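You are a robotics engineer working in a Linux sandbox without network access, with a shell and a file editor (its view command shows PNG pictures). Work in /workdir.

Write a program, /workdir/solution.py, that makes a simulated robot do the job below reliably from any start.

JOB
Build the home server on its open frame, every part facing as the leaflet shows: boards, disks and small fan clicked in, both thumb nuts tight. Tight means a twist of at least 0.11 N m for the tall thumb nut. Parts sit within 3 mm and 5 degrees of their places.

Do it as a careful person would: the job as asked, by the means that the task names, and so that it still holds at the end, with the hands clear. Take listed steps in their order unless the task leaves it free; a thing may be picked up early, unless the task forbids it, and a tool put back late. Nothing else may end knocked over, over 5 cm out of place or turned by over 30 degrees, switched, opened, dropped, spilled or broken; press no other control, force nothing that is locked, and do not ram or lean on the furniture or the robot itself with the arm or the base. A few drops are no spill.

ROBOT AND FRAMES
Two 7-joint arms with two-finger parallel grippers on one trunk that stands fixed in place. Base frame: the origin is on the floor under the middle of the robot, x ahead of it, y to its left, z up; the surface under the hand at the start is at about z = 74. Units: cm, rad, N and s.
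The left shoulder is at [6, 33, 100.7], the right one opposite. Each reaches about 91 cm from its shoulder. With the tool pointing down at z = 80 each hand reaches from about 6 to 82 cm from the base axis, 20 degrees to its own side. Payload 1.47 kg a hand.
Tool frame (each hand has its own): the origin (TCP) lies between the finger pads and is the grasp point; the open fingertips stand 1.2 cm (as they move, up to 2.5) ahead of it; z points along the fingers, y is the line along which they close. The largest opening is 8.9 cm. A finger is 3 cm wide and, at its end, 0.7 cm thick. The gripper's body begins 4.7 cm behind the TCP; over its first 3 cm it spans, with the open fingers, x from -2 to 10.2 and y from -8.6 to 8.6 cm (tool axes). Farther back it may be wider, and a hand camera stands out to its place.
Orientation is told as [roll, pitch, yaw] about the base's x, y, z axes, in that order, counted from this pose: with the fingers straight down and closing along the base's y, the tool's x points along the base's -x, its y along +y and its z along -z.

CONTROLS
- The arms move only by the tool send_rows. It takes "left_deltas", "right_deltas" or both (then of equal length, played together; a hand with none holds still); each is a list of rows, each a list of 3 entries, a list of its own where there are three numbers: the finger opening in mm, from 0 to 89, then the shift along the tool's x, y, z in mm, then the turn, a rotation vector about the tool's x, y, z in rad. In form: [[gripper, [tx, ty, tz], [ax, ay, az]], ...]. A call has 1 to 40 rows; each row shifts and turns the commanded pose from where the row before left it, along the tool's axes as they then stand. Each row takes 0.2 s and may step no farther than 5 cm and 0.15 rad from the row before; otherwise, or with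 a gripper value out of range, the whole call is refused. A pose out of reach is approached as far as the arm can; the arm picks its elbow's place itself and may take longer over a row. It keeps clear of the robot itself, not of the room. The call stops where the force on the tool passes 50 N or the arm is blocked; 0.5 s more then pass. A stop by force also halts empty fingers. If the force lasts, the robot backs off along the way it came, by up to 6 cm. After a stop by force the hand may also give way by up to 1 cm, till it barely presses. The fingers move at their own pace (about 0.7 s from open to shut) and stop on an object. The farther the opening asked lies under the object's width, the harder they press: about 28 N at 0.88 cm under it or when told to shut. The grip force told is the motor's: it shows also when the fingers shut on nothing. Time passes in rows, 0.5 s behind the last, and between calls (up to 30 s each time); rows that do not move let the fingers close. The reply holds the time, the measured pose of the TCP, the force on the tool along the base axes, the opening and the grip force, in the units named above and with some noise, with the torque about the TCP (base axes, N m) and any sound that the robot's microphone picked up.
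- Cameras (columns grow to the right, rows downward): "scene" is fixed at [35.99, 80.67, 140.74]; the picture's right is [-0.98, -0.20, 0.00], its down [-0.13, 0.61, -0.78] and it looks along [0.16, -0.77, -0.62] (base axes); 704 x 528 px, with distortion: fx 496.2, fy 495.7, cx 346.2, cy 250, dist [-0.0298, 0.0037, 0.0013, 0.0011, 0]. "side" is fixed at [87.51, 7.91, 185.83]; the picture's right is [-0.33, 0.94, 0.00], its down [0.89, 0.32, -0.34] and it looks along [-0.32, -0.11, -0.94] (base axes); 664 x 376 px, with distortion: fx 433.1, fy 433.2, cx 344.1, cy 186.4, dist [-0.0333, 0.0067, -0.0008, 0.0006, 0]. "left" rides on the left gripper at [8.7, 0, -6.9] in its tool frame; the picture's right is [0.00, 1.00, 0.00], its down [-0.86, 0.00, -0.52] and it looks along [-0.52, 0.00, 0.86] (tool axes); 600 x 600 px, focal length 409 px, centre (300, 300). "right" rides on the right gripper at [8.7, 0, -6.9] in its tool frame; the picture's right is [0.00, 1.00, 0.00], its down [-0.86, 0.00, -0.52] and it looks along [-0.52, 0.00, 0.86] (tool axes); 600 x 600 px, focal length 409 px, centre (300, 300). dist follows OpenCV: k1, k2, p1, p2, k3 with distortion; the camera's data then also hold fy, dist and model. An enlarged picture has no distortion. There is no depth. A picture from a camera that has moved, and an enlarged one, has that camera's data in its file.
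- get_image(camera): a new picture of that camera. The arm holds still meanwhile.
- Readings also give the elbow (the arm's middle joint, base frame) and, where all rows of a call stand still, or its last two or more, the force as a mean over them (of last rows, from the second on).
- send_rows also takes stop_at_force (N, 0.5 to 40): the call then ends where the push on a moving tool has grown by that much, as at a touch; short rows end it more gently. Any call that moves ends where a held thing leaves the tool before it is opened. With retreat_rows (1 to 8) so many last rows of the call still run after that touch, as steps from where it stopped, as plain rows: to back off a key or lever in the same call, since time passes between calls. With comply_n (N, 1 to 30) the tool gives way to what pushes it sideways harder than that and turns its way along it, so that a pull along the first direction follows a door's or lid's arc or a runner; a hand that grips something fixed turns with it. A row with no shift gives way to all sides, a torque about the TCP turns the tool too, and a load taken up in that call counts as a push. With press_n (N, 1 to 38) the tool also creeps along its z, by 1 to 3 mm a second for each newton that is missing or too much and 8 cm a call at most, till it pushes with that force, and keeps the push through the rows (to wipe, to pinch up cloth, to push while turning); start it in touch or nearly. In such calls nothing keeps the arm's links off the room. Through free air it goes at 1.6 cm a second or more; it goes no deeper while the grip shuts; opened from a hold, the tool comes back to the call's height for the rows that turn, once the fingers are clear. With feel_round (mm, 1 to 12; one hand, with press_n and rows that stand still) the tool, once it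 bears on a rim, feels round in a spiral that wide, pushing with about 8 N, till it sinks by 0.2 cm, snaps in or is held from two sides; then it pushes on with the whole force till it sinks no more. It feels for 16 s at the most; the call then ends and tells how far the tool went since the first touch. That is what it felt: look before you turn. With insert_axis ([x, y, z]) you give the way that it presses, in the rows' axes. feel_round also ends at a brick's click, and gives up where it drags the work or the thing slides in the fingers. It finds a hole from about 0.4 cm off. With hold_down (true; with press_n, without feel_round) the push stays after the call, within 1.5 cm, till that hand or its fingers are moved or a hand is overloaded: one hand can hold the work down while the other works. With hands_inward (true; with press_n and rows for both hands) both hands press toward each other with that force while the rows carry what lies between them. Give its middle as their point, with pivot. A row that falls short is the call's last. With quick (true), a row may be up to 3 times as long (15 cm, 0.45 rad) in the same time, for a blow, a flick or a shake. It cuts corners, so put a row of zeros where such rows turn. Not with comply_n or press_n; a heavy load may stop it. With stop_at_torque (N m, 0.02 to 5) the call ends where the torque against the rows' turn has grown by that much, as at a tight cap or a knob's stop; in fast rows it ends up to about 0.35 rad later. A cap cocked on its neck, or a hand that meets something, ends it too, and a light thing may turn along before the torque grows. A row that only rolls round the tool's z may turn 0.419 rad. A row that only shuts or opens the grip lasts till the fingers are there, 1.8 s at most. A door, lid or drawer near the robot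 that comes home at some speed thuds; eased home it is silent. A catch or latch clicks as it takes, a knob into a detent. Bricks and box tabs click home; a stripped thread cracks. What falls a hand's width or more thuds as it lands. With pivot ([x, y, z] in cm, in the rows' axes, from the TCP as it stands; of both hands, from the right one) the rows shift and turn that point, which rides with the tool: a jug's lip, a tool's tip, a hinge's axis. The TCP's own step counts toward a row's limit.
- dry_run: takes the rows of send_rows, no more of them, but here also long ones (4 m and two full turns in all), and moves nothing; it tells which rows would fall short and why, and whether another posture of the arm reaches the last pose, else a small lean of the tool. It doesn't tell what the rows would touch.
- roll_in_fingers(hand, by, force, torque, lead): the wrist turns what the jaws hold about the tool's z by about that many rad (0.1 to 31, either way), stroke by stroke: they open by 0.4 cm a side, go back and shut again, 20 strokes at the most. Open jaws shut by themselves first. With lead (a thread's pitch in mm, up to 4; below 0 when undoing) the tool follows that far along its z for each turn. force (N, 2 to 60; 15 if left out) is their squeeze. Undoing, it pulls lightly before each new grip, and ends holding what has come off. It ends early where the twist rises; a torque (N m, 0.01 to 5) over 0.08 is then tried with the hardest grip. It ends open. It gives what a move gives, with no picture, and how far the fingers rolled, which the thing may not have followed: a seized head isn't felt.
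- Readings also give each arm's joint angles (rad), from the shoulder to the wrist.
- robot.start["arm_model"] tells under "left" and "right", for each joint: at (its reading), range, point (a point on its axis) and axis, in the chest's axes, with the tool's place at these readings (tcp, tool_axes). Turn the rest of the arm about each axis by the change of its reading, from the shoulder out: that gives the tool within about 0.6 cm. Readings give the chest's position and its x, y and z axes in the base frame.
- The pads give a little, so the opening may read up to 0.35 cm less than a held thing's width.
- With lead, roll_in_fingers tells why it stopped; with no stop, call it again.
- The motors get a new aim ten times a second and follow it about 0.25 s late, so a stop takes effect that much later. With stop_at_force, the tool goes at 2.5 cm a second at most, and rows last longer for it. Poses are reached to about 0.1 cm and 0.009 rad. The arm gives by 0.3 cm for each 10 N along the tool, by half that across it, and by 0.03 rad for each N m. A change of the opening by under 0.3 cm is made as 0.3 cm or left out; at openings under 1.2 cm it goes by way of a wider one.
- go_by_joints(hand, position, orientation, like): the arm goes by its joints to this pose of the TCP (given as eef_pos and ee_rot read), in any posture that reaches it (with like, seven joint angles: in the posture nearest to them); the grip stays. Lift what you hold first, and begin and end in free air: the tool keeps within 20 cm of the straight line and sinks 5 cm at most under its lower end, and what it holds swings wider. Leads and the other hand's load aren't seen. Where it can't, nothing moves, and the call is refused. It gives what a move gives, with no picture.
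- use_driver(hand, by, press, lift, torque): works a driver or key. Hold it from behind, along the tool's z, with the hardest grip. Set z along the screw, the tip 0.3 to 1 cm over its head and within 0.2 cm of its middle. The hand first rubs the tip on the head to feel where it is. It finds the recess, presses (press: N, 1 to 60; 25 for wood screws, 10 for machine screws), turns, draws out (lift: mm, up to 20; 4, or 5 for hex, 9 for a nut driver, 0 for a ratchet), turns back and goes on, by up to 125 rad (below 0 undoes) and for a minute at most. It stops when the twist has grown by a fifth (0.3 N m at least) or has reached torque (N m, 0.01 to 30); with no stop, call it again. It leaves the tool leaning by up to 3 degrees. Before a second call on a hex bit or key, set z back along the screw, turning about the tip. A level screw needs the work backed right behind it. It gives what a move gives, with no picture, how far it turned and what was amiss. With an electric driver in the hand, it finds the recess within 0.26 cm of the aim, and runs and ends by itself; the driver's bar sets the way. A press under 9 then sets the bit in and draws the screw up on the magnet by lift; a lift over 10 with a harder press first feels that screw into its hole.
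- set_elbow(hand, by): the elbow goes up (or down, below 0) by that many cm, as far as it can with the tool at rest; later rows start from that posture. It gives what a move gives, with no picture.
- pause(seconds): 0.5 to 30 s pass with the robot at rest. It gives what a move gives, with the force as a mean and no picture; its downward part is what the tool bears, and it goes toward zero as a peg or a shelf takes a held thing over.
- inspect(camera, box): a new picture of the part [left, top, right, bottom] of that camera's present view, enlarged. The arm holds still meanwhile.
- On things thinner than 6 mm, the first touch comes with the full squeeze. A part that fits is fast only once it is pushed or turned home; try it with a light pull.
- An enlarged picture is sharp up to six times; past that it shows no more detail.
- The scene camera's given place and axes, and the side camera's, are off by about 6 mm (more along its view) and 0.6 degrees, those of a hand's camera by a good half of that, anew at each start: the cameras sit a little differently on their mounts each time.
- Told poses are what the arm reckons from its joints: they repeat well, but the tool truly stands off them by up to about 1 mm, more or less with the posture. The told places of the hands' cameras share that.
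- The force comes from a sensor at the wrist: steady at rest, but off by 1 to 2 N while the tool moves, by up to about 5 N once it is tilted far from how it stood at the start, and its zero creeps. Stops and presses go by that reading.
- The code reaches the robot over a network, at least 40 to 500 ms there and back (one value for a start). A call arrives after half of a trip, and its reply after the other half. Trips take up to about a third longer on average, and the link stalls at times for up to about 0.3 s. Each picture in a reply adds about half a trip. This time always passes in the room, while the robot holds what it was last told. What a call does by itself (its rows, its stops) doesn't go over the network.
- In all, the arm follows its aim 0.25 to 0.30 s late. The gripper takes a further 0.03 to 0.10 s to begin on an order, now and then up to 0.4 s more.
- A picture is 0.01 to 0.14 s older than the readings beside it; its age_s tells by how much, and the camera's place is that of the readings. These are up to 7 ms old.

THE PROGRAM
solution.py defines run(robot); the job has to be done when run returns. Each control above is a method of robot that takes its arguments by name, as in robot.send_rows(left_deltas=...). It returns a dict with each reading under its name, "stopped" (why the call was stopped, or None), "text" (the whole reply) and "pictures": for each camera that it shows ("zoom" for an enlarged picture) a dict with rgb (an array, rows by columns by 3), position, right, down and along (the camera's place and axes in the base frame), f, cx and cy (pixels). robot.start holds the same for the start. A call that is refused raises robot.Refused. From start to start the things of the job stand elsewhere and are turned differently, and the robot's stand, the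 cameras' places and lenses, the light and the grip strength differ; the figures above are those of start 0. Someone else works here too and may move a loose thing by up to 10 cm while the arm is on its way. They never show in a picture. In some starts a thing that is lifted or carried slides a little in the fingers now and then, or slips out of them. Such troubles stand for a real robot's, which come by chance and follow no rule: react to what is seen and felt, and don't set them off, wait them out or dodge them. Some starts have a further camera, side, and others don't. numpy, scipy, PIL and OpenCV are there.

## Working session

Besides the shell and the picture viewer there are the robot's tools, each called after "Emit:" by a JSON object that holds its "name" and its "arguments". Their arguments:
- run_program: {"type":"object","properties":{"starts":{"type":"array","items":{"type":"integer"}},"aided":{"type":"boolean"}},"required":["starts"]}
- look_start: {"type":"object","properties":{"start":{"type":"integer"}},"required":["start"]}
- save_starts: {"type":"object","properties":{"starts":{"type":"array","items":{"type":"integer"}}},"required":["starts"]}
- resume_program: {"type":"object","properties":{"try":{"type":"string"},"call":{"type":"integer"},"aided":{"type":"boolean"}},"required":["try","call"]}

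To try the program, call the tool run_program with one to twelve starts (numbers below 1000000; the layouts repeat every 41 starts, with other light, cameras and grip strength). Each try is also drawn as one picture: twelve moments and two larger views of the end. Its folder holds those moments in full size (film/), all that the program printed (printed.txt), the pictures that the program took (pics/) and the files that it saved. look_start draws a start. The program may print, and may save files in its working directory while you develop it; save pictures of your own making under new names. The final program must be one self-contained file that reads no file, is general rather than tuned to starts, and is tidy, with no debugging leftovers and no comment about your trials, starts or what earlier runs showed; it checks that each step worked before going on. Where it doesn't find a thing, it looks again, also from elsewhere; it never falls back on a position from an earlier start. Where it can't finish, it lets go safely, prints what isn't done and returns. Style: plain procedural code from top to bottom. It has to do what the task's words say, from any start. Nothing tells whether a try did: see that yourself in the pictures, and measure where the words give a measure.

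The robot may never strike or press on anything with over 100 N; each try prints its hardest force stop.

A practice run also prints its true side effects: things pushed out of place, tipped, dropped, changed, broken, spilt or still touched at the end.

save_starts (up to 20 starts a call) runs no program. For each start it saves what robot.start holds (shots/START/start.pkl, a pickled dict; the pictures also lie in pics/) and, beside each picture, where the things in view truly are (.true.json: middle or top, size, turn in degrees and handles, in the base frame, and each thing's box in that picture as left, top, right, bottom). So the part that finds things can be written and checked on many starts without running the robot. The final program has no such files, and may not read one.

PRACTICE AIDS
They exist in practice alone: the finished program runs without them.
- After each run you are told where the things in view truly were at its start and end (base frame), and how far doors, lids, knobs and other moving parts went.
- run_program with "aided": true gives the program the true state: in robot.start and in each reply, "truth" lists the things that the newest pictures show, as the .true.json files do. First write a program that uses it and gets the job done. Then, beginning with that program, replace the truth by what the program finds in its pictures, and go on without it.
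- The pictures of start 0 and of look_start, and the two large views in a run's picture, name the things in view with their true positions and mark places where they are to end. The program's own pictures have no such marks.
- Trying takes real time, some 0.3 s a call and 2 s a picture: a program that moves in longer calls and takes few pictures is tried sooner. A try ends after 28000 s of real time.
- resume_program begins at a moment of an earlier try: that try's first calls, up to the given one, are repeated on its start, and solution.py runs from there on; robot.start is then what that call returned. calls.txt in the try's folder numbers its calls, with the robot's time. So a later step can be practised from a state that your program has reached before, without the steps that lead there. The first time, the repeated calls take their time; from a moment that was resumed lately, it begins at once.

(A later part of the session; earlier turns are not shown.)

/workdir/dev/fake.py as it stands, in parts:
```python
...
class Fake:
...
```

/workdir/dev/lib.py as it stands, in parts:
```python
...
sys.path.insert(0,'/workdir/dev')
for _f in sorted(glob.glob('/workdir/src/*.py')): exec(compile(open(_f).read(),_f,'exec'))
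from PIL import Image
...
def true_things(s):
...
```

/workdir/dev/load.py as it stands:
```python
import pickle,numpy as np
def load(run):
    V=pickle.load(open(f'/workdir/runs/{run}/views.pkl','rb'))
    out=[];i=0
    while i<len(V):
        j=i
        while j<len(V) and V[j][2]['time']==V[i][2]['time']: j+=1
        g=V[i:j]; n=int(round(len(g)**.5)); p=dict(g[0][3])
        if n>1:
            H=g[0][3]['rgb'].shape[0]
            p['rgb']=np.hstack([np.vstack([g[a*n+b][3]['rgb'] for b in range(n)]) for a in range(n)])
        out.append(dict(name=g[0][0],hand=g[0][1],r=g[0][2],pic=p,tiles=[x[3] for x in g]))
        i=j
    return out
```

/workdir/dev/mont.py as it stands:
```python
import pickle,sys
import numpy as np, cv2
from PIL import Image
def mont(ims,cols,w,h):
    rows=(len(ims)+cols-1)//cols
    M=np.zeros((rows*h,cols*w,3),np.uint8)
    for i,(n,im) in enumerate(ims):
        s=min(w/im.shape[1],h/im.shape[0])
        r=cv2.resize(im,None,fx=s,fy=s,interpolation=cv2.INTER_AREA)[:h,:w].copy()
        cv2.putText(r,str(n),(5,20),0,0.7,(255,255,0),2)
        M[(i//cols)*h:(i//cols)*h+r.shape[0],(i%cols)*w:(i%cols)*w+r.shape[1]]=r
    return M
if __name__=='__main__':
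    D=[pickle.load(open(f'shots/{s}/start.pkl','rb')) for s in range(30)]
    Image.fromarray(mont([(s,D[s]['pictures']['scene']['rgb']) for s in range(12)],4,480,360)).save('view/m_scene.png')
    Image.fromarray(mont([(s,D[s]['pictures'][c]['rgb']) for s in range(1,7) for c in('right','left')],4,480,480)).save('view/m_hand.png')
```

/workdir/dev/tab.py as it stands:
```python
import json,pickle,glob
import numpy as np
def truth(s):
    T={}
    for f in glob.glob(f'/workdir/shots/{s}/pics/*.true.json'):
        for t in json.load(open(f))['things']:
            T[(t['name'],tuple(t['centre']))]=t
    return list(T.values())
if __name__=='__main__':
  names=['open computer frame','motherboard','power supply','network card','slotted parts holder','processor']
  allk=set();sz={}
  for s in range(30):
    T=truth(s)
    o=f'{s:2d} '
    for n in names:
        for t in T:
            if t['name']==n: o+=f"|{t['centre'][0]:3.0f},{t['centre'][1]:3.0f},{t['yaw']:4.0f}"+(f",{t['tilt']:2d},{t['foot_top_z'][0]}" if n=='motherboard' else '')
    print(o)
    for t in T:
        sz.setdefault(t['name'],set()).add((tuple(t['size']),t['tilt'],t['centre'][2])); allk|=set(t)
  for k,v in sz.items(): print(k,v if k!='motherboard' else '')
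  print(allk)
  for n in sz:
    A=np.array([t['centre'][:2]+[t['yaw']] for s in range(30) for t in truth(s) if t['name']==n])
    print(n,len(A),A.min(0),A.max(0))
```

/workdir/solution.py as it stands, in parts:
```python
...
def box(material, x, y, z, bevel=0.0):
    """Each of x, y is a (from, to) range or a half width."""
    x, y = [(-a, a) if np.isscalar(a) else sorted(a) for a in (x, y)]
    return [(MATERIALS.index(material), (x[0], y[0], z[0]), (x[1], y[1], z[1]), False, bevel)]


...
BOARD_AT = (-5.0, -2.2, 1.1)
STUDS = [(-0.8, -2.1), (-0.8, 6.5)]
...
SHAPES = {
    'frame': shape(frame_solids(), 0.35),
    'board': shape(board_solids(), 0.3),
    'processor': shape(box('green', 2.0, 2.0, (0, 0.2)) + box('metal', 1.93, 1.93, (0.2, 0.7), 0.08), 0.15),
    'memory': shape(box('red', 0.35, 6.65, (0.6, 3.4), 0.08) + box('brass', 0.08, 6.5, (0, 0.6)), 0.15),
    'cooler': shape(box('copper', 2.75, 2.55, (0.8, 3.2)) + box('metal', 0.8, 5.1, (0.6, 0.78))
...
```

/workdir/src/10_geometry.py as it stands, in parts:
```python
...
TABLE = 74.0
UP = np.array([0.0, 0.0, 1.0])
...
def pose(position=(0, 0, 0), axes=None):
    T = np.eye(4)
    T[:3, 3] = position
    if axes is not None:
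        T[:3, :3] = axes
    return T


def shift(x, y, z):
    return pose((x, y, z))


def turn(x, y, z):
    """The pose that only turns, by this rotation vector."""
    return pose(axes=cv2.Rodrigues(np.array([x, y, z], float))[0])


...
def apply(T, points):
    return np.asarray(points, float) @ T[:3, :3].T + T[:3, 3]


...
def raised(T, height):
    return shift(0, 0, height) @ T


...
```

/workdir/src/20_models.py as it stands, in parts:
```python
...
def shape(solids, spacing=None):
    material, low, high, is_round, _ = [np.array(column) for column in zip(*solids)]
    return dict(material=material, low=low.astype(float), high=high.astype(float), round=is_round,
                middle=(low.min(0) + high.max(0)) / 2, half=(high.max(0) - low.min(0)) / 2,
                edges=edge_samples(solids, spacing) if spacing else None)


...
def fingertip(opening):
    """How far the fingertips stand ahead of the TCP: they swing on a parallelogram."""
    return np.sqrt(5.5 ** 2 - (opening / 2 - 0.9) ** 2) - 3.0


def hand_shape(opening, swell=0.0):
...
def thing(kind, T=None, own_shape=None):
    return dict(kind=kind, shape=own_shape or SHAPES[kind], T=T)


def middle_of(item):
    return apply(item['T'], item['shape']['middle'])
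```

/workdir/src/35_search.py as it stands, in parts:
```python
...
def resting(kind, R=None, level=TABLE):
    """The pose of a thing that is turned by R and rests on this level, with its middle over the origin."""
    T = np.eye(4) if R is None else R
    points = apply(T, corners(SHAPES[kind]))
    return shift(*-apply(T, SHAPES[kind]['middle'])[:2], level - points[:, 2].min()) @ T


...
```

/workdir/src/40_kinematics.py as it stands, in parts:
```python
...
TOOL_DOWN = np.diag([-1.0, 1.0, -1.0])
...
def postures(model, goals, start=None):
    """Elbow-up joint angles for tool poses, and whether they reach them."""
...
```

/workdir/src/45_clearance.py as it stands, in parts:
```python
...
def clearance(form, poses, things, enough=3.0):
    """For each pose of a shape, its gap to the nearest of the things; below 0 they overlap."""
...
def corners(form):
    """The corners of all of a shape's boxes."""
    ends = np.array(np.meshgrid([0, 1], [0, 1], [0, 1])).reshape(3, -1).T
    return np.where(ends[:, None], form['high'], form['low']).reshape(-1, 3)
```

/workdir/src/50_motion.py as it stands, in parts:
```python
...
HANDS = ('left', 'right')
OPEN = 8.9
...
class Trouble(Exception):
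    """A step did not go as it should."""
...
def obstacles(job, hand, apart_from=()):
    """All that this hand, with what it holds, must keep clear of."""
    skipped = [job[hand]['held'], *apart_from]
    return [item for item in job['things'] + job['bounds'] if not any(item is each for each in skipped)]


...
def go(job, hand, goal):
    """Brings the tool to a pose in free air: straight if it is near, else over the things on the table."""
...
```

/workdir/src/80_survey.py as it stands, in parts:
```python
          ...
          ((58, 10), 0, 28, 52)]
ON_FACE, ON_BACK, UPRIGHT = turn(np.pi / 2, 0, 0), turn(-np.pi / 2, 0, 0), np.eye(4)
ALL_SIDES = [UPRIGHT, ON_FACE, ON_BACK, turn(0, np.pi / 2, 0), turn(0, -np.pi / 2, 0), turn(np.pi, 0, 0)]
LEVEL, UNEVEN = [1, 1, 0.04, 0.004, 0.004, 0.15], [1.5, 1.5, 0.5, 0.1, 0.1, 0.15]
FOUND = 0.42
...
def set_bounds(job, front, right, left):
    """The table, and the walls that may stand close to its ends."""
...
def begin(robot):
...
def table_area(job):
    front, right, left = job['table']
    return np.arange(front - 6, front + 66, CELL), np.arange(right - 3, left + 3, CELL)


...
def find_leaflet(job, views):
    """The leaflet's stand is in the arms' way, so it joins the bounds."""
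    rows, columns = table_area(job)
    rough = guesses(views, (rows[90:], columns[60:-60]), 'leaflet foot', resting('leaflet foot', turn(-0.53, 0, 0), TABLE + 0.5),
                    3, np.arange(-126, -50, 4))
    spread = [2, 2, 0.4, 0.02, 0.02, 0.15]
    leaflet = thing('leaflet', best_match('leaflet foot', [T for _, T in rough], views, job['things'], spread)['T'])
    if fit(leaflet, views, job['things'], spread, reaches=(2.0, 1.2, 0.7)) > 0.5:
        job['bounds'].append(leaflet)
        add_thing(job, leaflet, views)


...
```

```bash
cd /workdir && cat > src/60_grips.py <<'E'


# ---------------------------------------------------------------- ways to hold a part

# For each part, the boxes that may be gripped: x, y and z range, the axes along which the fingers
# may close, how deep they reach, the most they may lean (degrees), and a cost.
GRIP_PLACES = {
    'board': [((-8.5, -6.1), (-4.45, 6.75), (0.16, 3.35), 'x', 2.4, 30, 0)],
    'processor': [((-1.95, 1.95), (-1.95, 1.95), (0, 0.7), 'xy', 0.47, 0, 0)],
    'memory': [((-0.35, 0.35), (-6.65, 6.65), (0.6, 3.4), 'x', 1.4, 45, 0),
               ((-0.35, 0.35), (-6.65, 6.65), (0, 3.4), 'z', 0.6, 15, 1)],
    'cooler': [((-2.78, 2.78), (-2.55, 2.55), (0.8, 3.55), 'x', 1.9, 45, 0),
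               ((-2.78, 2.78), (-2.55, 2.55), (0.8, 3.2), 'y', 1.4, 45, 0.5),
               ((-2.78, 2.78), (-2.55, 2.55), (0, 3.3), 'z', 2.0, 45, 2)],
    'nut': [((-0.82, 0.82), (-0.82, 0.82), (2.8, 4.2), 'x', 1.5, 45, 0)],
    'small fan': [((-2.5, 2.5), (-2.5, 2.5), (0, 1.4), 'xy', 0.9, 30, 0)],
    'card': [((-1.8, 2.4), (-0.62, 0.62), (2.2, 5.6), 'y', 2.0, 45, 0),
             ((-4.0, 4.0), (-0.62, 0.62), (0, 5.6), 'z', 1.1, 60, 0)],
    'disk': [((-0.35, 0.35), (-5.0, 5.0), (0, 7.0), 'x', 2.2, 45, 0),
             ((-0.35, 0.35), (-5.0, 5.0), (0, 7.0), 'z', 0.6, 15, 1)],
    'power supply': [((-2.0, 2.0), (-7.5, 7.5), (0, 8.15), 'x', 3.4, 60, 0),
                     ((-2.0, 2.0), (-7.5, 7.5), (0, 8.15), 'z', 3.0, 45, 1)],
    'large fan': [((-4.0, 4.0), (-1.25, 1.25), (0, 8.0), 'y', 2.6, 45, 0),
                  ((-4.0, 4.0), (-1.25, 1.25), (0, 8.0), 'xz', 2.6, 45, 0.2)],
}
FINGER_HALF = 1.6
HEAVY = ('board', 'power supply')


def loose(width):
    """The opening with which the fingers come and go."""
    return min(width + 0.9, OPEN)


def variants(kind):
    """The turns about its upright axis that leave a part as it was."""
    count = SYMMETRY.get(kind, 1)
    return [turn(0, 0, 2 * np.pi * k / count) for k in range(count)]


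def tool_at_tip(tip, closing, down, lean, opening):
    """The tool pose whose fingers lean about their closing axis and reach down as far as 'tip'."""
    side = np.cross(closing, down)
    along = np.cos(lean) * down + np.sin(lean) * side
    aside = np.clip(lean / 0.78, -1, 1) * np.cos(lean) * side - abs(np.sin(lean)) * down
    return pose(tip + FINGER_HALF * aside - fingertip(opening) * along,
                np.column_stack([np.cross(closing, along), closing, along]))


def square_grips(kind):
    """Grips with the pads flat on a part: tool pose in the part's axes, width, way down and cost."""
    for *ranges, axes, depth, most, cost in GRIP_PLACES[kind]:
        middle, size = np.mean(ranges, 1), np.ptp(ranges, axis=1)
        for closing, down, flip, sign, deep in itertools.product(axes, range(3), (1, -1), (1, -1), (1, 0.66)):
            closing = 'xyz'.index(closing)
            if down == closing or (deep < 1 and depth * deep < 0.85) or (deep < 1 and kind == 'nut'):
                continue
            free, way = 3 - closing - down, sign * np.eye(3)[down]
            count = int(max(size[free] / 2 - 0.8, 0) // 1.2)
            for offset, lean in itertools.product(range(-count, count + 1), range(-most, most + 1, 15)):
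                tip = middle + way * (min(depth, size[down] - 0.2) * deep - size[down] / 2) + 1.2 * offset * np.eye(3)[free]
                lever = (tip - SHAPES[kind]['middle'])[free] / (1.7 if kind in HEAVY else 4.0)
                yield dict(T=tool_at_tip(tip, flip * np.eye(3)[closing], way, np.radians(lean), size[closing]),
                           width=size[closing], down=way, cost=cost + (lean / 60) ** 2 + lever ** 2 + 1 - deep)


def tipping_grips():
    """Grips across the top of a power supply that stands too far off for a square one: it tips into them."""
    for tilt, flip in itertools.product(np.radians([-45, -36, -27, -18, -9, 9, 18, 27, 36, 45]), (1, -1)):
        along, closing = np.array([np.sin(tilt), 0, -np.cos(tilt)]), np.array([np.cos(tilt), 0, np.sin(tilt)])
        width = (4.0 + 2.6 * abs(np.sin(tilt))) / np.cos(tilt)
        tip = np.sign(tilt) * (np.array([2.0, 0, 0]) - closing * width / 2) + [0, 0, 8.15] + 2.6 * along
        yield dict(T=tool_at_tip(tip, flip * closing, along, 0, width), width=width, down=-UP, tips=True,
                   cost=5 + (tilt / 0.3) ** 2)


def grips_on(kind):
    """All ways to hold a part in which the open hand is clear of it."""
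    found, itself = list(square_grips(kind)), [thing(kind, np.eye(4))]
    for width in {grip['width'] for grip in found}:
        same = [grip for grip in found if grip['width'] == width]
        for opening in (width + 0.25, loose(width)):
            for grip, gap in zip(same, clearance(hand_shape(opening), [grip['T'] for grip in same], itself)):
                grip['cost'] += 0 if gap > 0.03 else np.inf
    found = [grip for grip in found if np.isfinite(grip['cost'])]
    if kind == 'nut':
        return [dict(grip, T=spin @ grip['T'], down=apply(spin, grip['down'])) for grip in found for spin in variants(kind)[:6]]
    return found + list(tipping_grips() if kind == 'power supply' else [])


def hover_over(T):
    return raised(T, 3.0) @ shift(0, 0, -4.0)


def pose_costs(job, hand, poses, widths, things):
    """What it costs a hand to come down to each pose and leave it again; infinite where it cannot."""
    costs = np.where(poses[:, 2, 2] < -0.45, (np.arccos(np.clip(-poses[:, 2, 2], -1, 1)) / 0.9) ** 2, np.inf)
    costs[np.linalg.norm(poses[:, :3, 3] - 18 * poses[:, :3, 2] - job[hand]['model']['points'][0], axis=1) > 76] = np.inf
    for path in (poses, raised(poses, 8.0), hover_over(poses)):
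        alive = np.flatnonzero(np.isfinite(costs))
        if len(alive):
            joints, reached = postures(job[hand]['model'], path[alive])
            strain = np.maximum(1.1 - joints[:, 3], 0) ** 2 * 2 + np.maximum(np.abs(joints[:, 6]) - 2.7, 0)
            costs[alive] += np.where(reached & (joints[:, 3] > 0.5), strain, np.inf)
    for width in set(widths):
        for path, opening, heed in [(poses, width, 0.5), (poses, loose(width), 1), (raised(poses, 1.5), loose(width), 0.5),
                                    (raised(poses, 3.0), loose(width), 0.5), (hover_over(poses), loose(width), 0.5)]:
            alive, form = np.flatnonzero(np.isfinite(costs) & (widths == width)), hand_shape(opening)
            gaps = clearance(form, path[alive], things + job['bounds'][1:], 0.8)
            clear = (gaps > 0.02) & (clearance(form, path[alive], job['bounds'][:1], 0.8) > 0.06)
            costs[alive] += np.where(clear, heed * 2 * (0.8 - gaps) ** 2, np.inf)
    return costs
E
cat > src/65_planning.py <<'E'


# ---------------------------------------------------------------- planning a part's way

REGRIP = 3.0
ON_FACE, ON_BACK, UPRIGHT = turn(np.pi / 2, 0, 0), turn(-np.pi / 2, 0, 0), np.eye(4)
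ON_LEFT, ON_RIGHT, UPSIDE_DOWN = turn(0, -np.pi / 2, 0), turn(0, np.pi / 2, 0), turn(np.pi, 0, 0)

# How each part stands firmly on the table while the hand takes a new grip.
STANDS = {'card': [ON_LEFT], 'memory': [], 'disk': []}


def cost_table(job, hand, item, poses, grips):
    """The cost of holding a part with each grip (columns) at each of its poses (rows)."""
    if not len(poses) or not grips:
        return np.full((len(poses), len(grips)), np.inf)
    tools = np.asarray(poses)[:, None] @ np.array([grip['T'] for grip in grips])
    usable = (np.abs(tools[..., 2, 1]) < 0.3) | [bool(grip.get('tips')) for grip in grips]
    widths = np.broadcast_to([grip['width'] for grip in grips], usable.shape)
    costs = np.full(usable.shape, np.inf)
    costs[usable] = pose_costs(job, hand, tools[usable], widths[usable], [each for each in job['things'] if each is not item])
    return costs


def shortlist(grips, costs, each=2):
    """The cheapest few usable grips for each direction of the hand, with their costs."""
    chosen, counts = [], {}
    for index in np.argsort(costs)[:np.isfinite(costs).sum()]:
        key = tuple(np.round(grips[index]['T'][:3, 1:3].ravel(), 1) + 0)
        counts[key] = counts.get(key, 0) + 1
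        if counts[key] <= each:
            chosen.append(index)
    return [grips[index] for index in chosen], costs[chosen]


def fit_for_seat(item, grip):
    """A nut has to be held along its axis to be turned."""
    return not grip.get('tips') and (item['kind'] != 'nut' or grip['T'][2, 2] < -0.998)


def spots(job, item):
    """Poses on the bare table in which a part can be stood."""
    rows, columns = table_area(job)
    room = cv2.distanceTransform(np.uint8(job['bare']), cv2.DIST_L2, 5) * CELL
    places = np.stack(np.meshgrid(rows, columns, [0], indexing='ij'), 3)[::8, ::8].reshape(-1, 3)
    free = np.minimum(room[::8, ::8].ravel(), clearance(shape(box('unknown', 0.1, 0.1, (TABLE + 0.1, TABLE + 9))),
                                                        [pose(place) for place in places], obstacles(job, None, [item])[:-2], 9))
    reach = np.array([np.linalg.norm((places - job[hand]['model']['points'][0])[:, :2], axis=1) for hand in HANDS])
    merit, found = np.where(free > 3, free, -99) - 0.3 * np.maximum(np.abs(reach - 52) - 10, 0).sum(0), []
    for _ in range(9):
        place = places[merit.argmax()]
        merit[np.linalg.norm(places - place, axis=1) < 9] = -999
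        for rest, yaw in itertools.product(STANDS.get(item['kind'], [UPRIGHT]), range(0, 360 // SYMMETRY.get(item['kind'], 1), 30)):
            T = pose(place) @ turn(0, 0, np.radians(yaw)) @ resting(item['kind'], rest)
            cells = (apply(T, corners(item['shape']))[:, :2] - [rows[0], columns[0]]) / CELL
            if room[tuple(np.clip(cells, 0, np.array(room.shape) - 1).astype(int).T)].min() > 1.0:
                found.append(T)
    gaps = clearance(item['shape'], found, [each for each in job['things'] if each is not item])
    return [T for T, gap in zip(found, gaps) if gap > 1.5]


def plan(job, item, goals, regrip):
    """The best next carry of a part toward one of the goals, as hand, grip and pose to bring it to.
    'regrip' is the cost of standing it on the table on the way."""
    offered = [grip for grip in job['grips'][item['kind']] if (item['T'][:3, :3] @ grip['down'])[2] < -0.9]
    takes, ways = {}, [(np.inf, None, None, None)]
    for hand in HANDS:
        costs = cost_table(job, hand, item, [item['T']], offered)[0] + [grip['cost'] for grip in offered]
        takes[hand] = shortlist(offered, costs)
        grips, costs = shortlist(offered, np.where([fit_for_seat(item, grip) for grip in offered], costs, np.inf), 8)
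        ways += [(cost, hand, grip, goal) for goal, row in zip(goals, cost_table(job, hand, item, goals, grips) + costs)
                 for grip, cost in zip(grips, row)]
    if min(way[0] for way in ways) > regrip + 0.5:
        stands = spots(job, item)
        onward = regrip + onward_costs(job, item, stands, goals)
        stands, onward = [T for T, cost in zip(stands, onward) if np.isfinite(cost)], onward[np.isfinite(onward)]
        for hand, (grips, costs) in takes.items():
            table = cost_table(job, hand, item, stands, grips) + costs + onward[:, None]
            ways += [(cost, hand, grip, T) for T, row in zip(stands, table) for grip, cost in zip(grips, row)]
    cost, *way = min(ways, key=lambda way: way[0])
    note('plan', item['kind'], round(cost, 1), way[0], way[1] and dict(way[1], T=way[1]['T'][:3, 2:].T), way[1] and way[2][:3, 3]) #D
    job['cost'] = cost #D
    if not np.isfinite(cost):
        raise Trouble('no arm can bring the %s to its place' % item['kind'])
    return way


def onward_costs(job, item, stands, goals):
    """For each pose on the table, the least cost of carrying the part on to a goal."""
    offered = [grip for grip in job['grips'][item['kind']] if fit_for_seat(item, grip)]
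    least = np.full(len(stands), np.inf)
    for hand in HANDS:
        costs = cost_table(job, hand, item, goals, offered).min(0) + [grip['cost'] for grip in offered]
        grips, costs = shortlist(offered, costs, 1)
        least = np.minimum(least, (cost_table(job, hand, item, stands, grips[:12]) + costs[:12]).min(1, initial=np.inf))
    return least
E
python3 - <<'E'
import re
p='/workdir/src/80_survey.py'; s=open(p).read()
s=s.replace("""ON_FACE, ON_BACK, UPRIGHT = turn(np.pi / 2, 0, 0), turn(-np.pi / 2, 0, 0), np.eye(4)
ALL_SIDES = [UPRIGHT, ON_FACE, ON_BACK, turn(0, np.pi / 2, 0), turn(0, -np.pi / 2, 0), turn(np.pi, 0, 0)]
""","""ALL_SIDES = [UPRIGHT, ON_FACE, ON_BACK, ON_LEFT, ON_RIGHT, UPSIDE_DOWN]
""")
open(p,'w').write(s)
p='/workdir/src/65_planning.py'; s=open(p).read()
s=s.replace("obstacles(job, None, [item])[:-2], 9))","others, 9))")
s=s.replace("    rows, columns = table_area(job)\n    room","    (rows, columns), others = table_area(job), [each for each in job['things'] if each is not item]\n    room")
s=s.replace("gaps = clearance(item['shape'], found, [each for each in job['things'] if each is not item])","gaps = clearance(item['shape'], found, others)")
open(p,'w').write(s)
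E
cat > src/70_seats.py <<'E'


# ---------------------------------------------------------------- the leaflet's steps

SOCKET = (-0.8, 2.2)

# Each step: the part, what it is mounted on, its places there, how far it slides in, and whether it clicks.
STEPS = [('board', 'frame', [BOARD_AT], 0.8, True),
         ('processor', 'board', [(*SOCKET, 0.46)], 0.4, False),
         ('memory', 'board', [(4.7, 1.2, 0.26), (7.1, 1.2, 0.26)], 0.6, True),
         ('cooler', 'board', [(*SOCKET, 1.16)], 1.4, False),
         ('nut', 'board', [(*stud, 1.94) for stud in STUDS], 1.2, False),
         ('small fan', 'cooler', [(0, 0, 3.2)], 0.4, True),
         ('card', 'board', [(-1.5, -6.6, 0.26)], 0.6, True),
         ('disk', 'frame', [(6.0, -2.5, 0.5), (8.8, -2.5, 0.5)], 2.3, True),
         ('power supply', 'frame', [(13.8, -2.5, 0.5)], 1.8, False),
         ('large fan', 'frame', [(-10.0, 9.3, 0.5), (0.0, 9.3, 0.5)], 2.8, False)]
E
cat > dev/p1.py <<'E'
from lib import *
from fake import Fake
import lib
def offline_job(s):
    job=begin(Fake(s)); W=true_things(s)
    fr=[w for w in W if w['kind']=='frame'][0]
    x0=min(middle_of(w)[0] for w in W)
    set_bounds(job,max(x0-5,fr['T'][0,3]-26),-70,75); rows,cols=table_area(job)
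    job['bare']=(rows[:,None]>job['table'][0])&(np.abs(cols)<55)[None]
    for w in W:
        if w['kind']=='board': w['T'][2,3]=max(w['T'][2,3],74)
        if w['kind']=='card' and w['T'][2,2]<.5: w['T'][2,3]=74.72
    job['things']=W; return job,fr
if __name__=='__main__':
  for s in map(int,sys.argv[1:]):
    job,fr=offline_job(s); hosts={'frame':fr}; out=f'{s:2d}'; t0=time.time()
    for kind,host,places,_,_ in STEPS:
        for item,pl in zip([w for w in job['things'] if w['kind']==kind],places):
            goals=[hosts[host]['T']@shift(*pl)@v for v in (variants(kind) if kind!='nut' else variants(kind)[::3])]
            out+=' '+kind[:3]
            for leg in range(3):
                try: hand,grip,T=plan(job,item,goals,REGRIP*(1+leg))
                except Trouble: out+=':FAIL'; break
                l1=np.degrees(np.arccos(-(item['T']@grip['T'])[2,2]*.99999)); l2=np.degrees(np.arccos(-(T@grip['T'])[2,2]*.99999))
                out+=f":{hand[0].upper()}{'t' if grip.get('tips') else ''}"+(f"{l1:.0f}/{l2:.0f}" if max(l1,l2)>3 else '')+(f"({job['cost']:.0f})" if leg==0 and job['cost']>3 and kind not in('nut','card') or job['cost']>9 else '')
                item['T']=T
                if any(T is g for g in goals): break
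            item['T']=goals[0]; hosts[kind]=item
    print(out,round(time.time()-t0),flush=True)
E
sed -i 's/^for _f in sorted/def note(*a): pass\ndef snap(*a,**k): pass\nfor _f in sorted/' dev/lib.py
cd dev && (timeout 550 python3 p1.py 0 4 10 & timeout 550 python3 p1.py 13 18 24; wait)
```

```text
13 boa:L pro:FAIL mem:R15/15 mem:R coo:L nut:L45/45:L nut:FAIL sma:L15/15 car:R dis:R dis:R pow:R lar:R(4):L15/15 lar:R30/30 5
 0 boa:L pro:FAIL mem:R mem:R coo:L nut:R30/60:L nut:L30/60:L sma:L15/15 car:R30/60:L45/45 dis:R dis:R pow:R15/15 lar:R15/15 lar:R15/15 6
18 boa:L15/15 pro:FAIL mem:R mem:R coo:L nut:FAIL nut:L30/60:L sma:L15/15 car:FAIL dis:R dis:R pow:R45/45 lar:L30/30 lar:R30/30 5
 4 boa:L pro:FAIL mem:L mem:L coo:L nut:L30/60:L nut:L30/60:L sma:L15/15 car:L30/60:L45/45 dis:L15/15 dis:R15/15 pow:FAIL lar:L30/30 lar:R15/15(5):L15/15 7
24 boa:L pro:FAIL mem:R mem:R coo:L nut:L30/60:L nut:FAIL sma:L15/15 car:R30/60:L45/45 dis:R dis:R pow:L45/45 lar:R lar:R 6
10 boa:L pro:FAIL mem:L mem:L coo:L nut:L30/60:L nut:L30/60:L sma:L15/15 car:R30/60:R45/45 dis:R15/15 dis:R pow:FAIL lar:R(3):L15/15 lar:R45/45(3) 8
```

```bash
cd /workdir/dev && cat > p2.py <<'E'
from p1 import *
def why(s,kind,k=0):
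    job,fr=offline_job(s); item=[w for w in job['things'] if w['kind']==kind][k]
    print(s,kind,middle_of(item),item['truth']['yaw'])
    offered = [grip for grip in job['grips'][item['kind']] if (item['T'][:3, :3] @ grip['down'])[2] < -0.9]
    for hand in HANDS:
        c=cost_table(job,hand,item,[item['T']],offered)[0]
        J=dict(job,things=[]); c0=cost_table(J,hand,item,[item['T']],offered)[0]
        print(' ',hand,len(offered),np.isfinite(c).sum(),np.isfinite(c0).sum(),c.min().round(1), np.linalg.norm((middle_of(item)-job[hand]['model']['points'][0])[:2]).round(1))
    near=sorted([(clearance(item['shape'],[item['T']],[w],9)[0].round(1),w['kind']) for w in job['things'] if w is not item])[:2]; print('  ',near)
for a in [(13,'nut',1),(18,'nut',0),(24,'nut',1),(18,'card',0),(4,'power supply',0),(10,'power supply',0)]: why(*a)
job,fr=offline_job(4)
m=job['right']['model']; print(m['points'],m['tool'][:3,3],m['limits'])
for z in (80,):
  for lean in (0,15,30,36,45,60):
    for flip in (0,90,180):
        ds=np.arange(65,92,.5); P=[pose(m['points'][0]*[1,1,0]+[d,0,z])@turn(0,-np.radians(lean),0)@turn(0,0,np.radians(flip))@pose(axes=TOOL_DOWN) for d in ds]
        q,ok=postures(m,P); print(lean,flip,ds[ok].max(),q[ok][-1],ds[ok&(q[:,3]>.5)].max())
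E
python3 p2.py
```

```text
13 nut [45.9 -3.5 74.8] -174.0
  left 14 12 12 0.0 54.1
  right 14 12 12 0.0 49.6
   [(np.int64(9), 'board'), (np.int64(9), 'card')]
18 nut [79.3 13.  74.8] 120.0
  left 14 2 3 0.3 76.0
  right 14 0 0 inf 86.5
   [(np.int64(2), 'frame'), (np.int64(9), 'board')]
24 nut [34.8  2.2 74.8] 48.0
  left 14 12 12 0.0 42.1
  right 14 12 12 0.0 45.5
   [(np.int64(3), 'frame'), (np.int64(5), 'processor')]
18 card [ 72.6  -36.5   74.72] 16.0
  left 88 0 0 inf 96.3
  right 88 34 41 0.0 66.7
   [(np.int64(6), 'holder'), (np.int64(6), 'large fan')]
4 power supply [ 87.7 -16.7  78.1] 13.0
  left 360 0 0 inf 95.6
  right 360 0 2 inf 83.3
   [(np.int64(6), 'large fan'), (np.int64(7), 'frame')]
10 power supply [ 91.8 -31.3  78.1] -172.0
  left 360 0 0 inf 107.2
  right 360 0 0 inf 85.8
   [(np.int64(4), 'large fan'), (np.int64(8), 'card')]
[[  5.973 -33.001 100.69 ]
 [  5.973 -33.001 100.69 ]
 [  6.033 -32.961 129.99 ]
 [ 10.414 -30.062 129.98 ]
 [ 39.468 -10.778 125.92 ]
 [ 39.468 -10.778 125.92 ]
 [ 45.799  -6.569 116.22 ]] [ 45.799  -6.569 101.24 ] [[-2.894 -1.865 -2.894  0.108 -2.894 -1.498 -2.894]
 [ 2.894  1.899  2.894  2.999  2.894  2.947  2.894]]
0 0 72.0 [-0.276  1.421  1.24   0.556 -1.212  1.527 -2.894] 72.0
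0 90 72.0 [ 0.     1.218 -0.     0.61  -0.     1.314  1.571] 72.0
0 180 72.0 [ 0.     1.218 -0.     0.61  -0.     1.314  0.   ] 72.0
15 0 78.0 [ 0.265  1.379 -0.95   0.61   1.009  1.145  2.894] 78.0
15 90 78.5 [ 0.     1.316 -0.     0.51  -0.     1.054  1.571] 78.5
15 180 78.5 [ 0.     1.316 -0.     0.509 -0.     1.055 -0.   ] 78.5
30 0 83.5 [ 0.213  1.478 -0.924  0.499  1.073  0.851  2.894] 83.0
30 90 83.5 [ 0.     1.351 -0.     0.567  0.     0.7    1.571] 83.5
30 180 83.5 [ 0.     1.351 -0.     0.567 -0.     0.7   -0.   ] 83.5
36 0 85.0 [ 0.187  1.458 -0.694  0.529  0.877  0.661  2.894] 85.0
36 90 85.0 [ 0.     1.365 -0.     0.601  0.001  0.547  1.571] 85.0
36 180 85.0 [ 0.     1.365 -0.     0.6   -0.     0.548 -0.   ] 85.0
45 0 87.0 [ 0.143  1.535 -0.596  0.445  0.819  0.465  2.894] 86.5
45 90 87.0 [ 0.     1.459 -0.001  0.526  0.002  0.372  1.57 ] 87.0
45 180 87.0 [ 0.     1.459  0.     0.526  0.     0.372 -0.   ] 87.0
60 0 88.0 [ 0.052  1.537 -0.084  0.561  0.345 -0.001  2.894] 88.0
60 90 88.0 [ 0.002  1.522 -0.003  0.593  0.014 -0.021  1.56 ] 88.0
60 180 88.0 [ 0.     1.522  0.     0.593  0.    -0.021 -0.   ] 88.0
```

```bash
cd /workdir && python3 - <<'E'
p='/workdir/src/65_planning.py'; s=open(p).read()
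s=s.replace("""# How each part stands firmly on the table while the hand takes a new grip.
STANDS = {'card': [ON_LEFT], 'memory': [], 'disk': []}
""","""ALL_SIDES = [UPRIGHT, ON_FACE, ON_BACK, ON_LEFT, ON_RIGHT, UPSIDE_DOWN]

# How a part stands on the table so that the next grip can take it to its seat, and how else it may rest.
STANDS = {'card': [ON_LEFT], 'memory': [], 'disk': []}
RESTS = {'card': [ON_FACE, ON_BACK], 'memory': [ON_LEFT, ON_RIGHT], 'disk': [ON_LEFT, ON_RIGHT],
         'nut': [UPRIGHT, ON_FACE, UPSIDE_DOWN], 'board': [UPRIGHT], 'processor': [UPRIGHT, UPSIDE_DOWN]}
""")
s=s.replace('''def spots(job, item):
    """Poses on the bare table in which a part can be stood."""''','''def spots(job, item, rests):
    """Poses on the bare table, within easy reach, in which a part can be put down in one of these ways."""''')
s=s.replace("for rest, yaw in itertools.product(STANDS.get(item['kind'], [UPRIGHT]), range(0, 360 // SYMMETRY.get(item['kind'], 1), 30)):","for rest, yaw in itertools.product(rests, range(0, 360, 30)):")
a=s.index("def plan("); b=s.index("def onward_costs")
s=s[:a]+'''def carries(job, item, takes, poses, onward=0.0):
    """The cheapest way to bring a part to one of the poses, as cost, hand, grip and pose."""
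    ways = [(np.inf, None, None, None)]
    onward = np.broadcast_to(onward, len(poses))
    poses, onward = [T for T, cost in zip(poses, onward) if np.isfinite(cost)], onward[np.isfinite(onward)]
    for hand, (grips, costs) in takes.items():
        table = cost_table(job, hand, item, poses, grips) + costs + onward[:, None]
        ways += [(cost, hand, grip, T) for T, row in zip(poses, table) for grip, cost in zip(grips, row)]
    return min(ways, key=lambda way: way[0])


def ways_to_take(job, item):
    """For each hand, the grips that come down on a part as it lies, and their costs."""
    grips = [grip for grip in job['grips'][item['kind']] if (item['T'][:3, :3] @ grip['down'])[2] < -0.9]
    return {hand: (grips, cost_table(job, hand, item, [item['T']], grips)[0] + [grip['cost'] for grip in grips])
            for hand in HANDS}


def plan(job, item, goals, regrip):
    """The best next carry of a part toward one of the goals, as cost, hand, grip and pose to bring it to.
    'regrip' is the cost of putting it on the table on the way."""
    takes, kind = ways_to_take(job, item), item['kind']
    way = carries(job, item, {hand: shortlist(grips, np.where([fit_for_seat(item, grip) for grip in grips], costs, np.inf), 8)
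                              for hand, (grips, costs) in takes.items()}, goals)
    takes = {hand: shortlist(*each) for hand, each in takes.items()}
    if way[0] > regrip + 0.5:
        stands = spots(job, item, STANDS.get(kind, [UPRIGHT]))
        way = min(way, carries(job, item, takes, stands, regrip + onward_costs(job, item, stands, goals)), key=lambda each: each[0])
    if not np.isfinite(way[0]):
        stands = spots(job, item, RESTS.get(kind, ALL_SIDES))
        way = carries(job, item, takes, stands, [2 * regrip + 6 * (1 - T[2, 2]) for T in stands])
    note('plan', kind, round(way[0], 1), way[1], way[1] and dict(way[2], T=way[2]['T'][:3, 2:].T), way[1] and way[3][:3, 3]) #D
    return way


'''+s[b:]
open(p,'w').write(s)
p='/workdir/src/80_survey.py'; s=open(p).read()
s=s.replace("ALL_SIDES = [UPRIGHT, ON_FACE, ON_BACK, ON_LEFT, ON_RIGHT, UPSIDE_DOWN]\n","")
open(p,'w').write(s)
p='/workdir/src/60_grips.py'; s=open(p).read()
s=s.replace("np.radians([-45, -36, -27, -18, -9, 9, 18, 27, 36, 45]), (1, -1)):","np.radians(np.r_[-42:0:6, 6:43:6]), (1, -1), (0, -3, 3)):").replace("for tilt, flip in","for tilt, flip, offset in")
s=s.replace("2.6 * abs(np.sin(tilt))","2.0 * abs(np.sin(tilt))").replace("+ [0, 0, 8.15] + 2.6 * along","+ [0, offset, 8.15] + 2.0 * along").replace("cost=5 + (tilt / 0.3) ** 2)","cost=5 + (tilt / 0.3) ** 2 + abs(offset))")
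s=s.replace("'xy', 0.47, 0, 0)","'xy', 0.42, 0, 0)")
open(p,'w').write(s)
p='/workdir/src/70_seats.py'; s=open(p).read()
s=s.replace("(*SOCKET, 0.46)","(*SOCKET, 0.62)")
open(p,'w').write(s)
p='/workdir/dev/p1.py'; s=open(p).read()
s=s.replace("""                try: hand,grip,T=plan(job,item,goals,REGRIP*(1+leg))
                except Trouble: out+=':FAIL'; break
""","""                job['cost'],hand,grip,T=plan(job,item,goals,REGRIP*(1+leg))
                if hand is None: out+=':FAIL'; break
""").replace("range(3)","range(4)")
open(p,'w').write(s)
E
cd dev && (timeout 550 python3 p1.py $(seq 0 2 28) > /tmp/a.txt & timeout 550 python3 p1.py $(seq 1 2 29) > /tmp/b.txt; wait); sort -n /tmp/a.txt /tmp/b.txt | sed 's/ dis:R dis:R//; s/ mem:R mem:R//; s/ pro:L / /; s/ coo:L / /; s/ boa:L / /; s/30\/60/+/g'
```

```text
 0 nut:R+:L nut:L+:L sma:L15/15 car:R+:L45/45 pow:R15/15 lar:R15/15 lar:R15/15 14
 1 mem:L mem:L nut:L+:L nut:L+:L sma:L15/15 car:R+:L45/45 pow:R lar:L30/30 lar:R15/15 10
 2 nut:L+:L nut:L+:L(12):L(18):L(24) sma:L15/15 car:R+:R45/45 pow:R15/15 lar:R30/30 lar:R15/15 38
 3 mem:L mem:L nut:L+:L nut:L+:L sma:L15/15 car:R+:L45/45 dis:L dis:R pow:L15/15 lar:R15/15 lar:R 14
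 4 mem:L mem:L nut:L+:L nut:L+:L sma:L15/15 car:L+:L45/45 dis:L15/15 dis:R15/15 pow:Rt30/30(16):L lar:L30/30 lar:R15/15(5):L15/15 15
 5 mem:L mem:L nut:L+:L nut:L+:L sma:L15/15 car:R+:L45/45 pow:R15/15 lar:L15/15 lar:R 16
 6 boa:L15/15 mem:L mem:L nut:L+:L nut:L+:L sma:L15/15 car:R+:L45/45 pow:R lar:L15/15 lar:R30/30 14
 7 boa:L15/15 pro:R mem:L mem:L nut:L+:L nut:L+:L sma:L15/15 car:R+:L45/45 pow:R lar:R15/15 lar:R 15
 8 mem:L mem:L nut:L+:L nut:L+:L sma:L15/15 car:R(12):R+(10):L45/45 dis:L dis:L15/15 pow:L lar:R lar:R 13
 9 boa:L15/15 mem:L mem:R nut:L+:L nut:L(12):L+:L sma:L15/15 car:R15/15(12):L+(10):R45/45 pow:R lar:R30/30 lar:R15/15 18
10 mem:L mem:L nut:L+:L nut:L+:L sma:L15/15 car:R+:R45/45 dis:R15/15 dis:R pow:Rt42/42(16):R lar:R(3):L15/15 lar:R45/45(3) 16
11 mem:L mem:L nut:L+:L nut:L+:L sma:L15/15 car:R+:L45/45 dis:L dis:R pow:R15/15 lar:L lar:R15/15 14
12 mem:L mem:L nut:L+:L nut:L+:L sma:L15/15 car:R+:R45/45 pow:L60/60(5) lar:R lar:R 15
13 mem:R15/15 mem:R nut:L+:L nut:L+:L(12):L(18):L(24) sma:L15/15 car:R pow:R lar:R(4):L15/15 lar:R30/30 32
14 boa:L15/15 mem:L mem:L nut:L+:L nut:L+:L sma:L15/15 car:R+:L45/45 pow:R15/15 lar:R(3):L15/15 lar:R45/45(3) 15
15 mem:L mem:R nut:L+:L nut:L+:L sma:L15/15 car:R(12):L+(10):L45/45 pow:R45/45 lar:L15/15 lar:R30/30 17
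16 nut:L+:L nut:L+:L(12):L(18):L(24) sma:L15/15 car:R+:L45/45 pow:R lar:R45/45 lar:R30/30 42
17 nut:L+:L nut:L+:L sma:L15/15 car:R(12):L+(10):R45/45 pow:R lar:R15/15 lar:R15/15 15
18 boa:L15/15 nut:L30/30(13):L+:L nut:L+:L sma:L15/15 car:R15/15(12):R+(10):L45/45 pow:R45/45 lar:L30/30 lar:R30/30 13
19 mem:L mem:L nut:L+:L nut:L30/30(13):L+:L sma:L15/15 car:R+:L45/45 pow:R lar:L45/45 lar:R30/30 12
20 boa:L15/15 coo:R nut:L+:R nut:R+:L sma:L15/15 car:R15/15 pow:R15/15 lar:R lar:R 11
21 boa:L15/15 mem:L mem:L nut:L+:L nut:L+:L sma:L15/15 car:R(12):L+(10):L45/45 pow:R lar:R30/30 lar:R15/15 13
22 mem:L mem:L nut:R+:L nut:L+:L sma:L15/15 car:R+:L45/45 pow:R45/45 lar:R lar:R 9
23 nut:L+:L nut:L+:L sma:L15/15 car:R(12):R+(10):L45/45 pow:R30/30(4):R lar:R45/45 lar:R30/30 17
24 nut:L+:L nut:R+:L sma:L15/15 car:R+:L45/45 pow:L45/45 lar:R lar:R 13
25 nut:R(12):L+:L nut:L+:L sma:L15/15 car:L+:L45/45 pow:R lar:R lar:R 17
26 mem:L mem:L nut:L+:L nut:L+:L sma:L15/15 car:R+:L45/45 pow:Rt24/24(11):L lar:L30/30 lar:R30/30 16
27 mem:L mem:L nut:L+:L nut:L+:L sma:L15/15 car:R(12):L+(10):L45/45 pow:R15/15 lar:L15/15 lar:R30/30 17
28 mem:L mem:L nut:L+:L nut:L+:L sma:L15/15 car:L dis:L15/15 dis:R15/15 pow:L15/15 lar:R lar:R 13
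29 boa:L15/15 mem:L mem:L nut:L(12):R+:L nut:L+:L sma:L15/15 car:R+:L45/45 pow:R15/15 lar:L15/15 lar:R30/30 16
```

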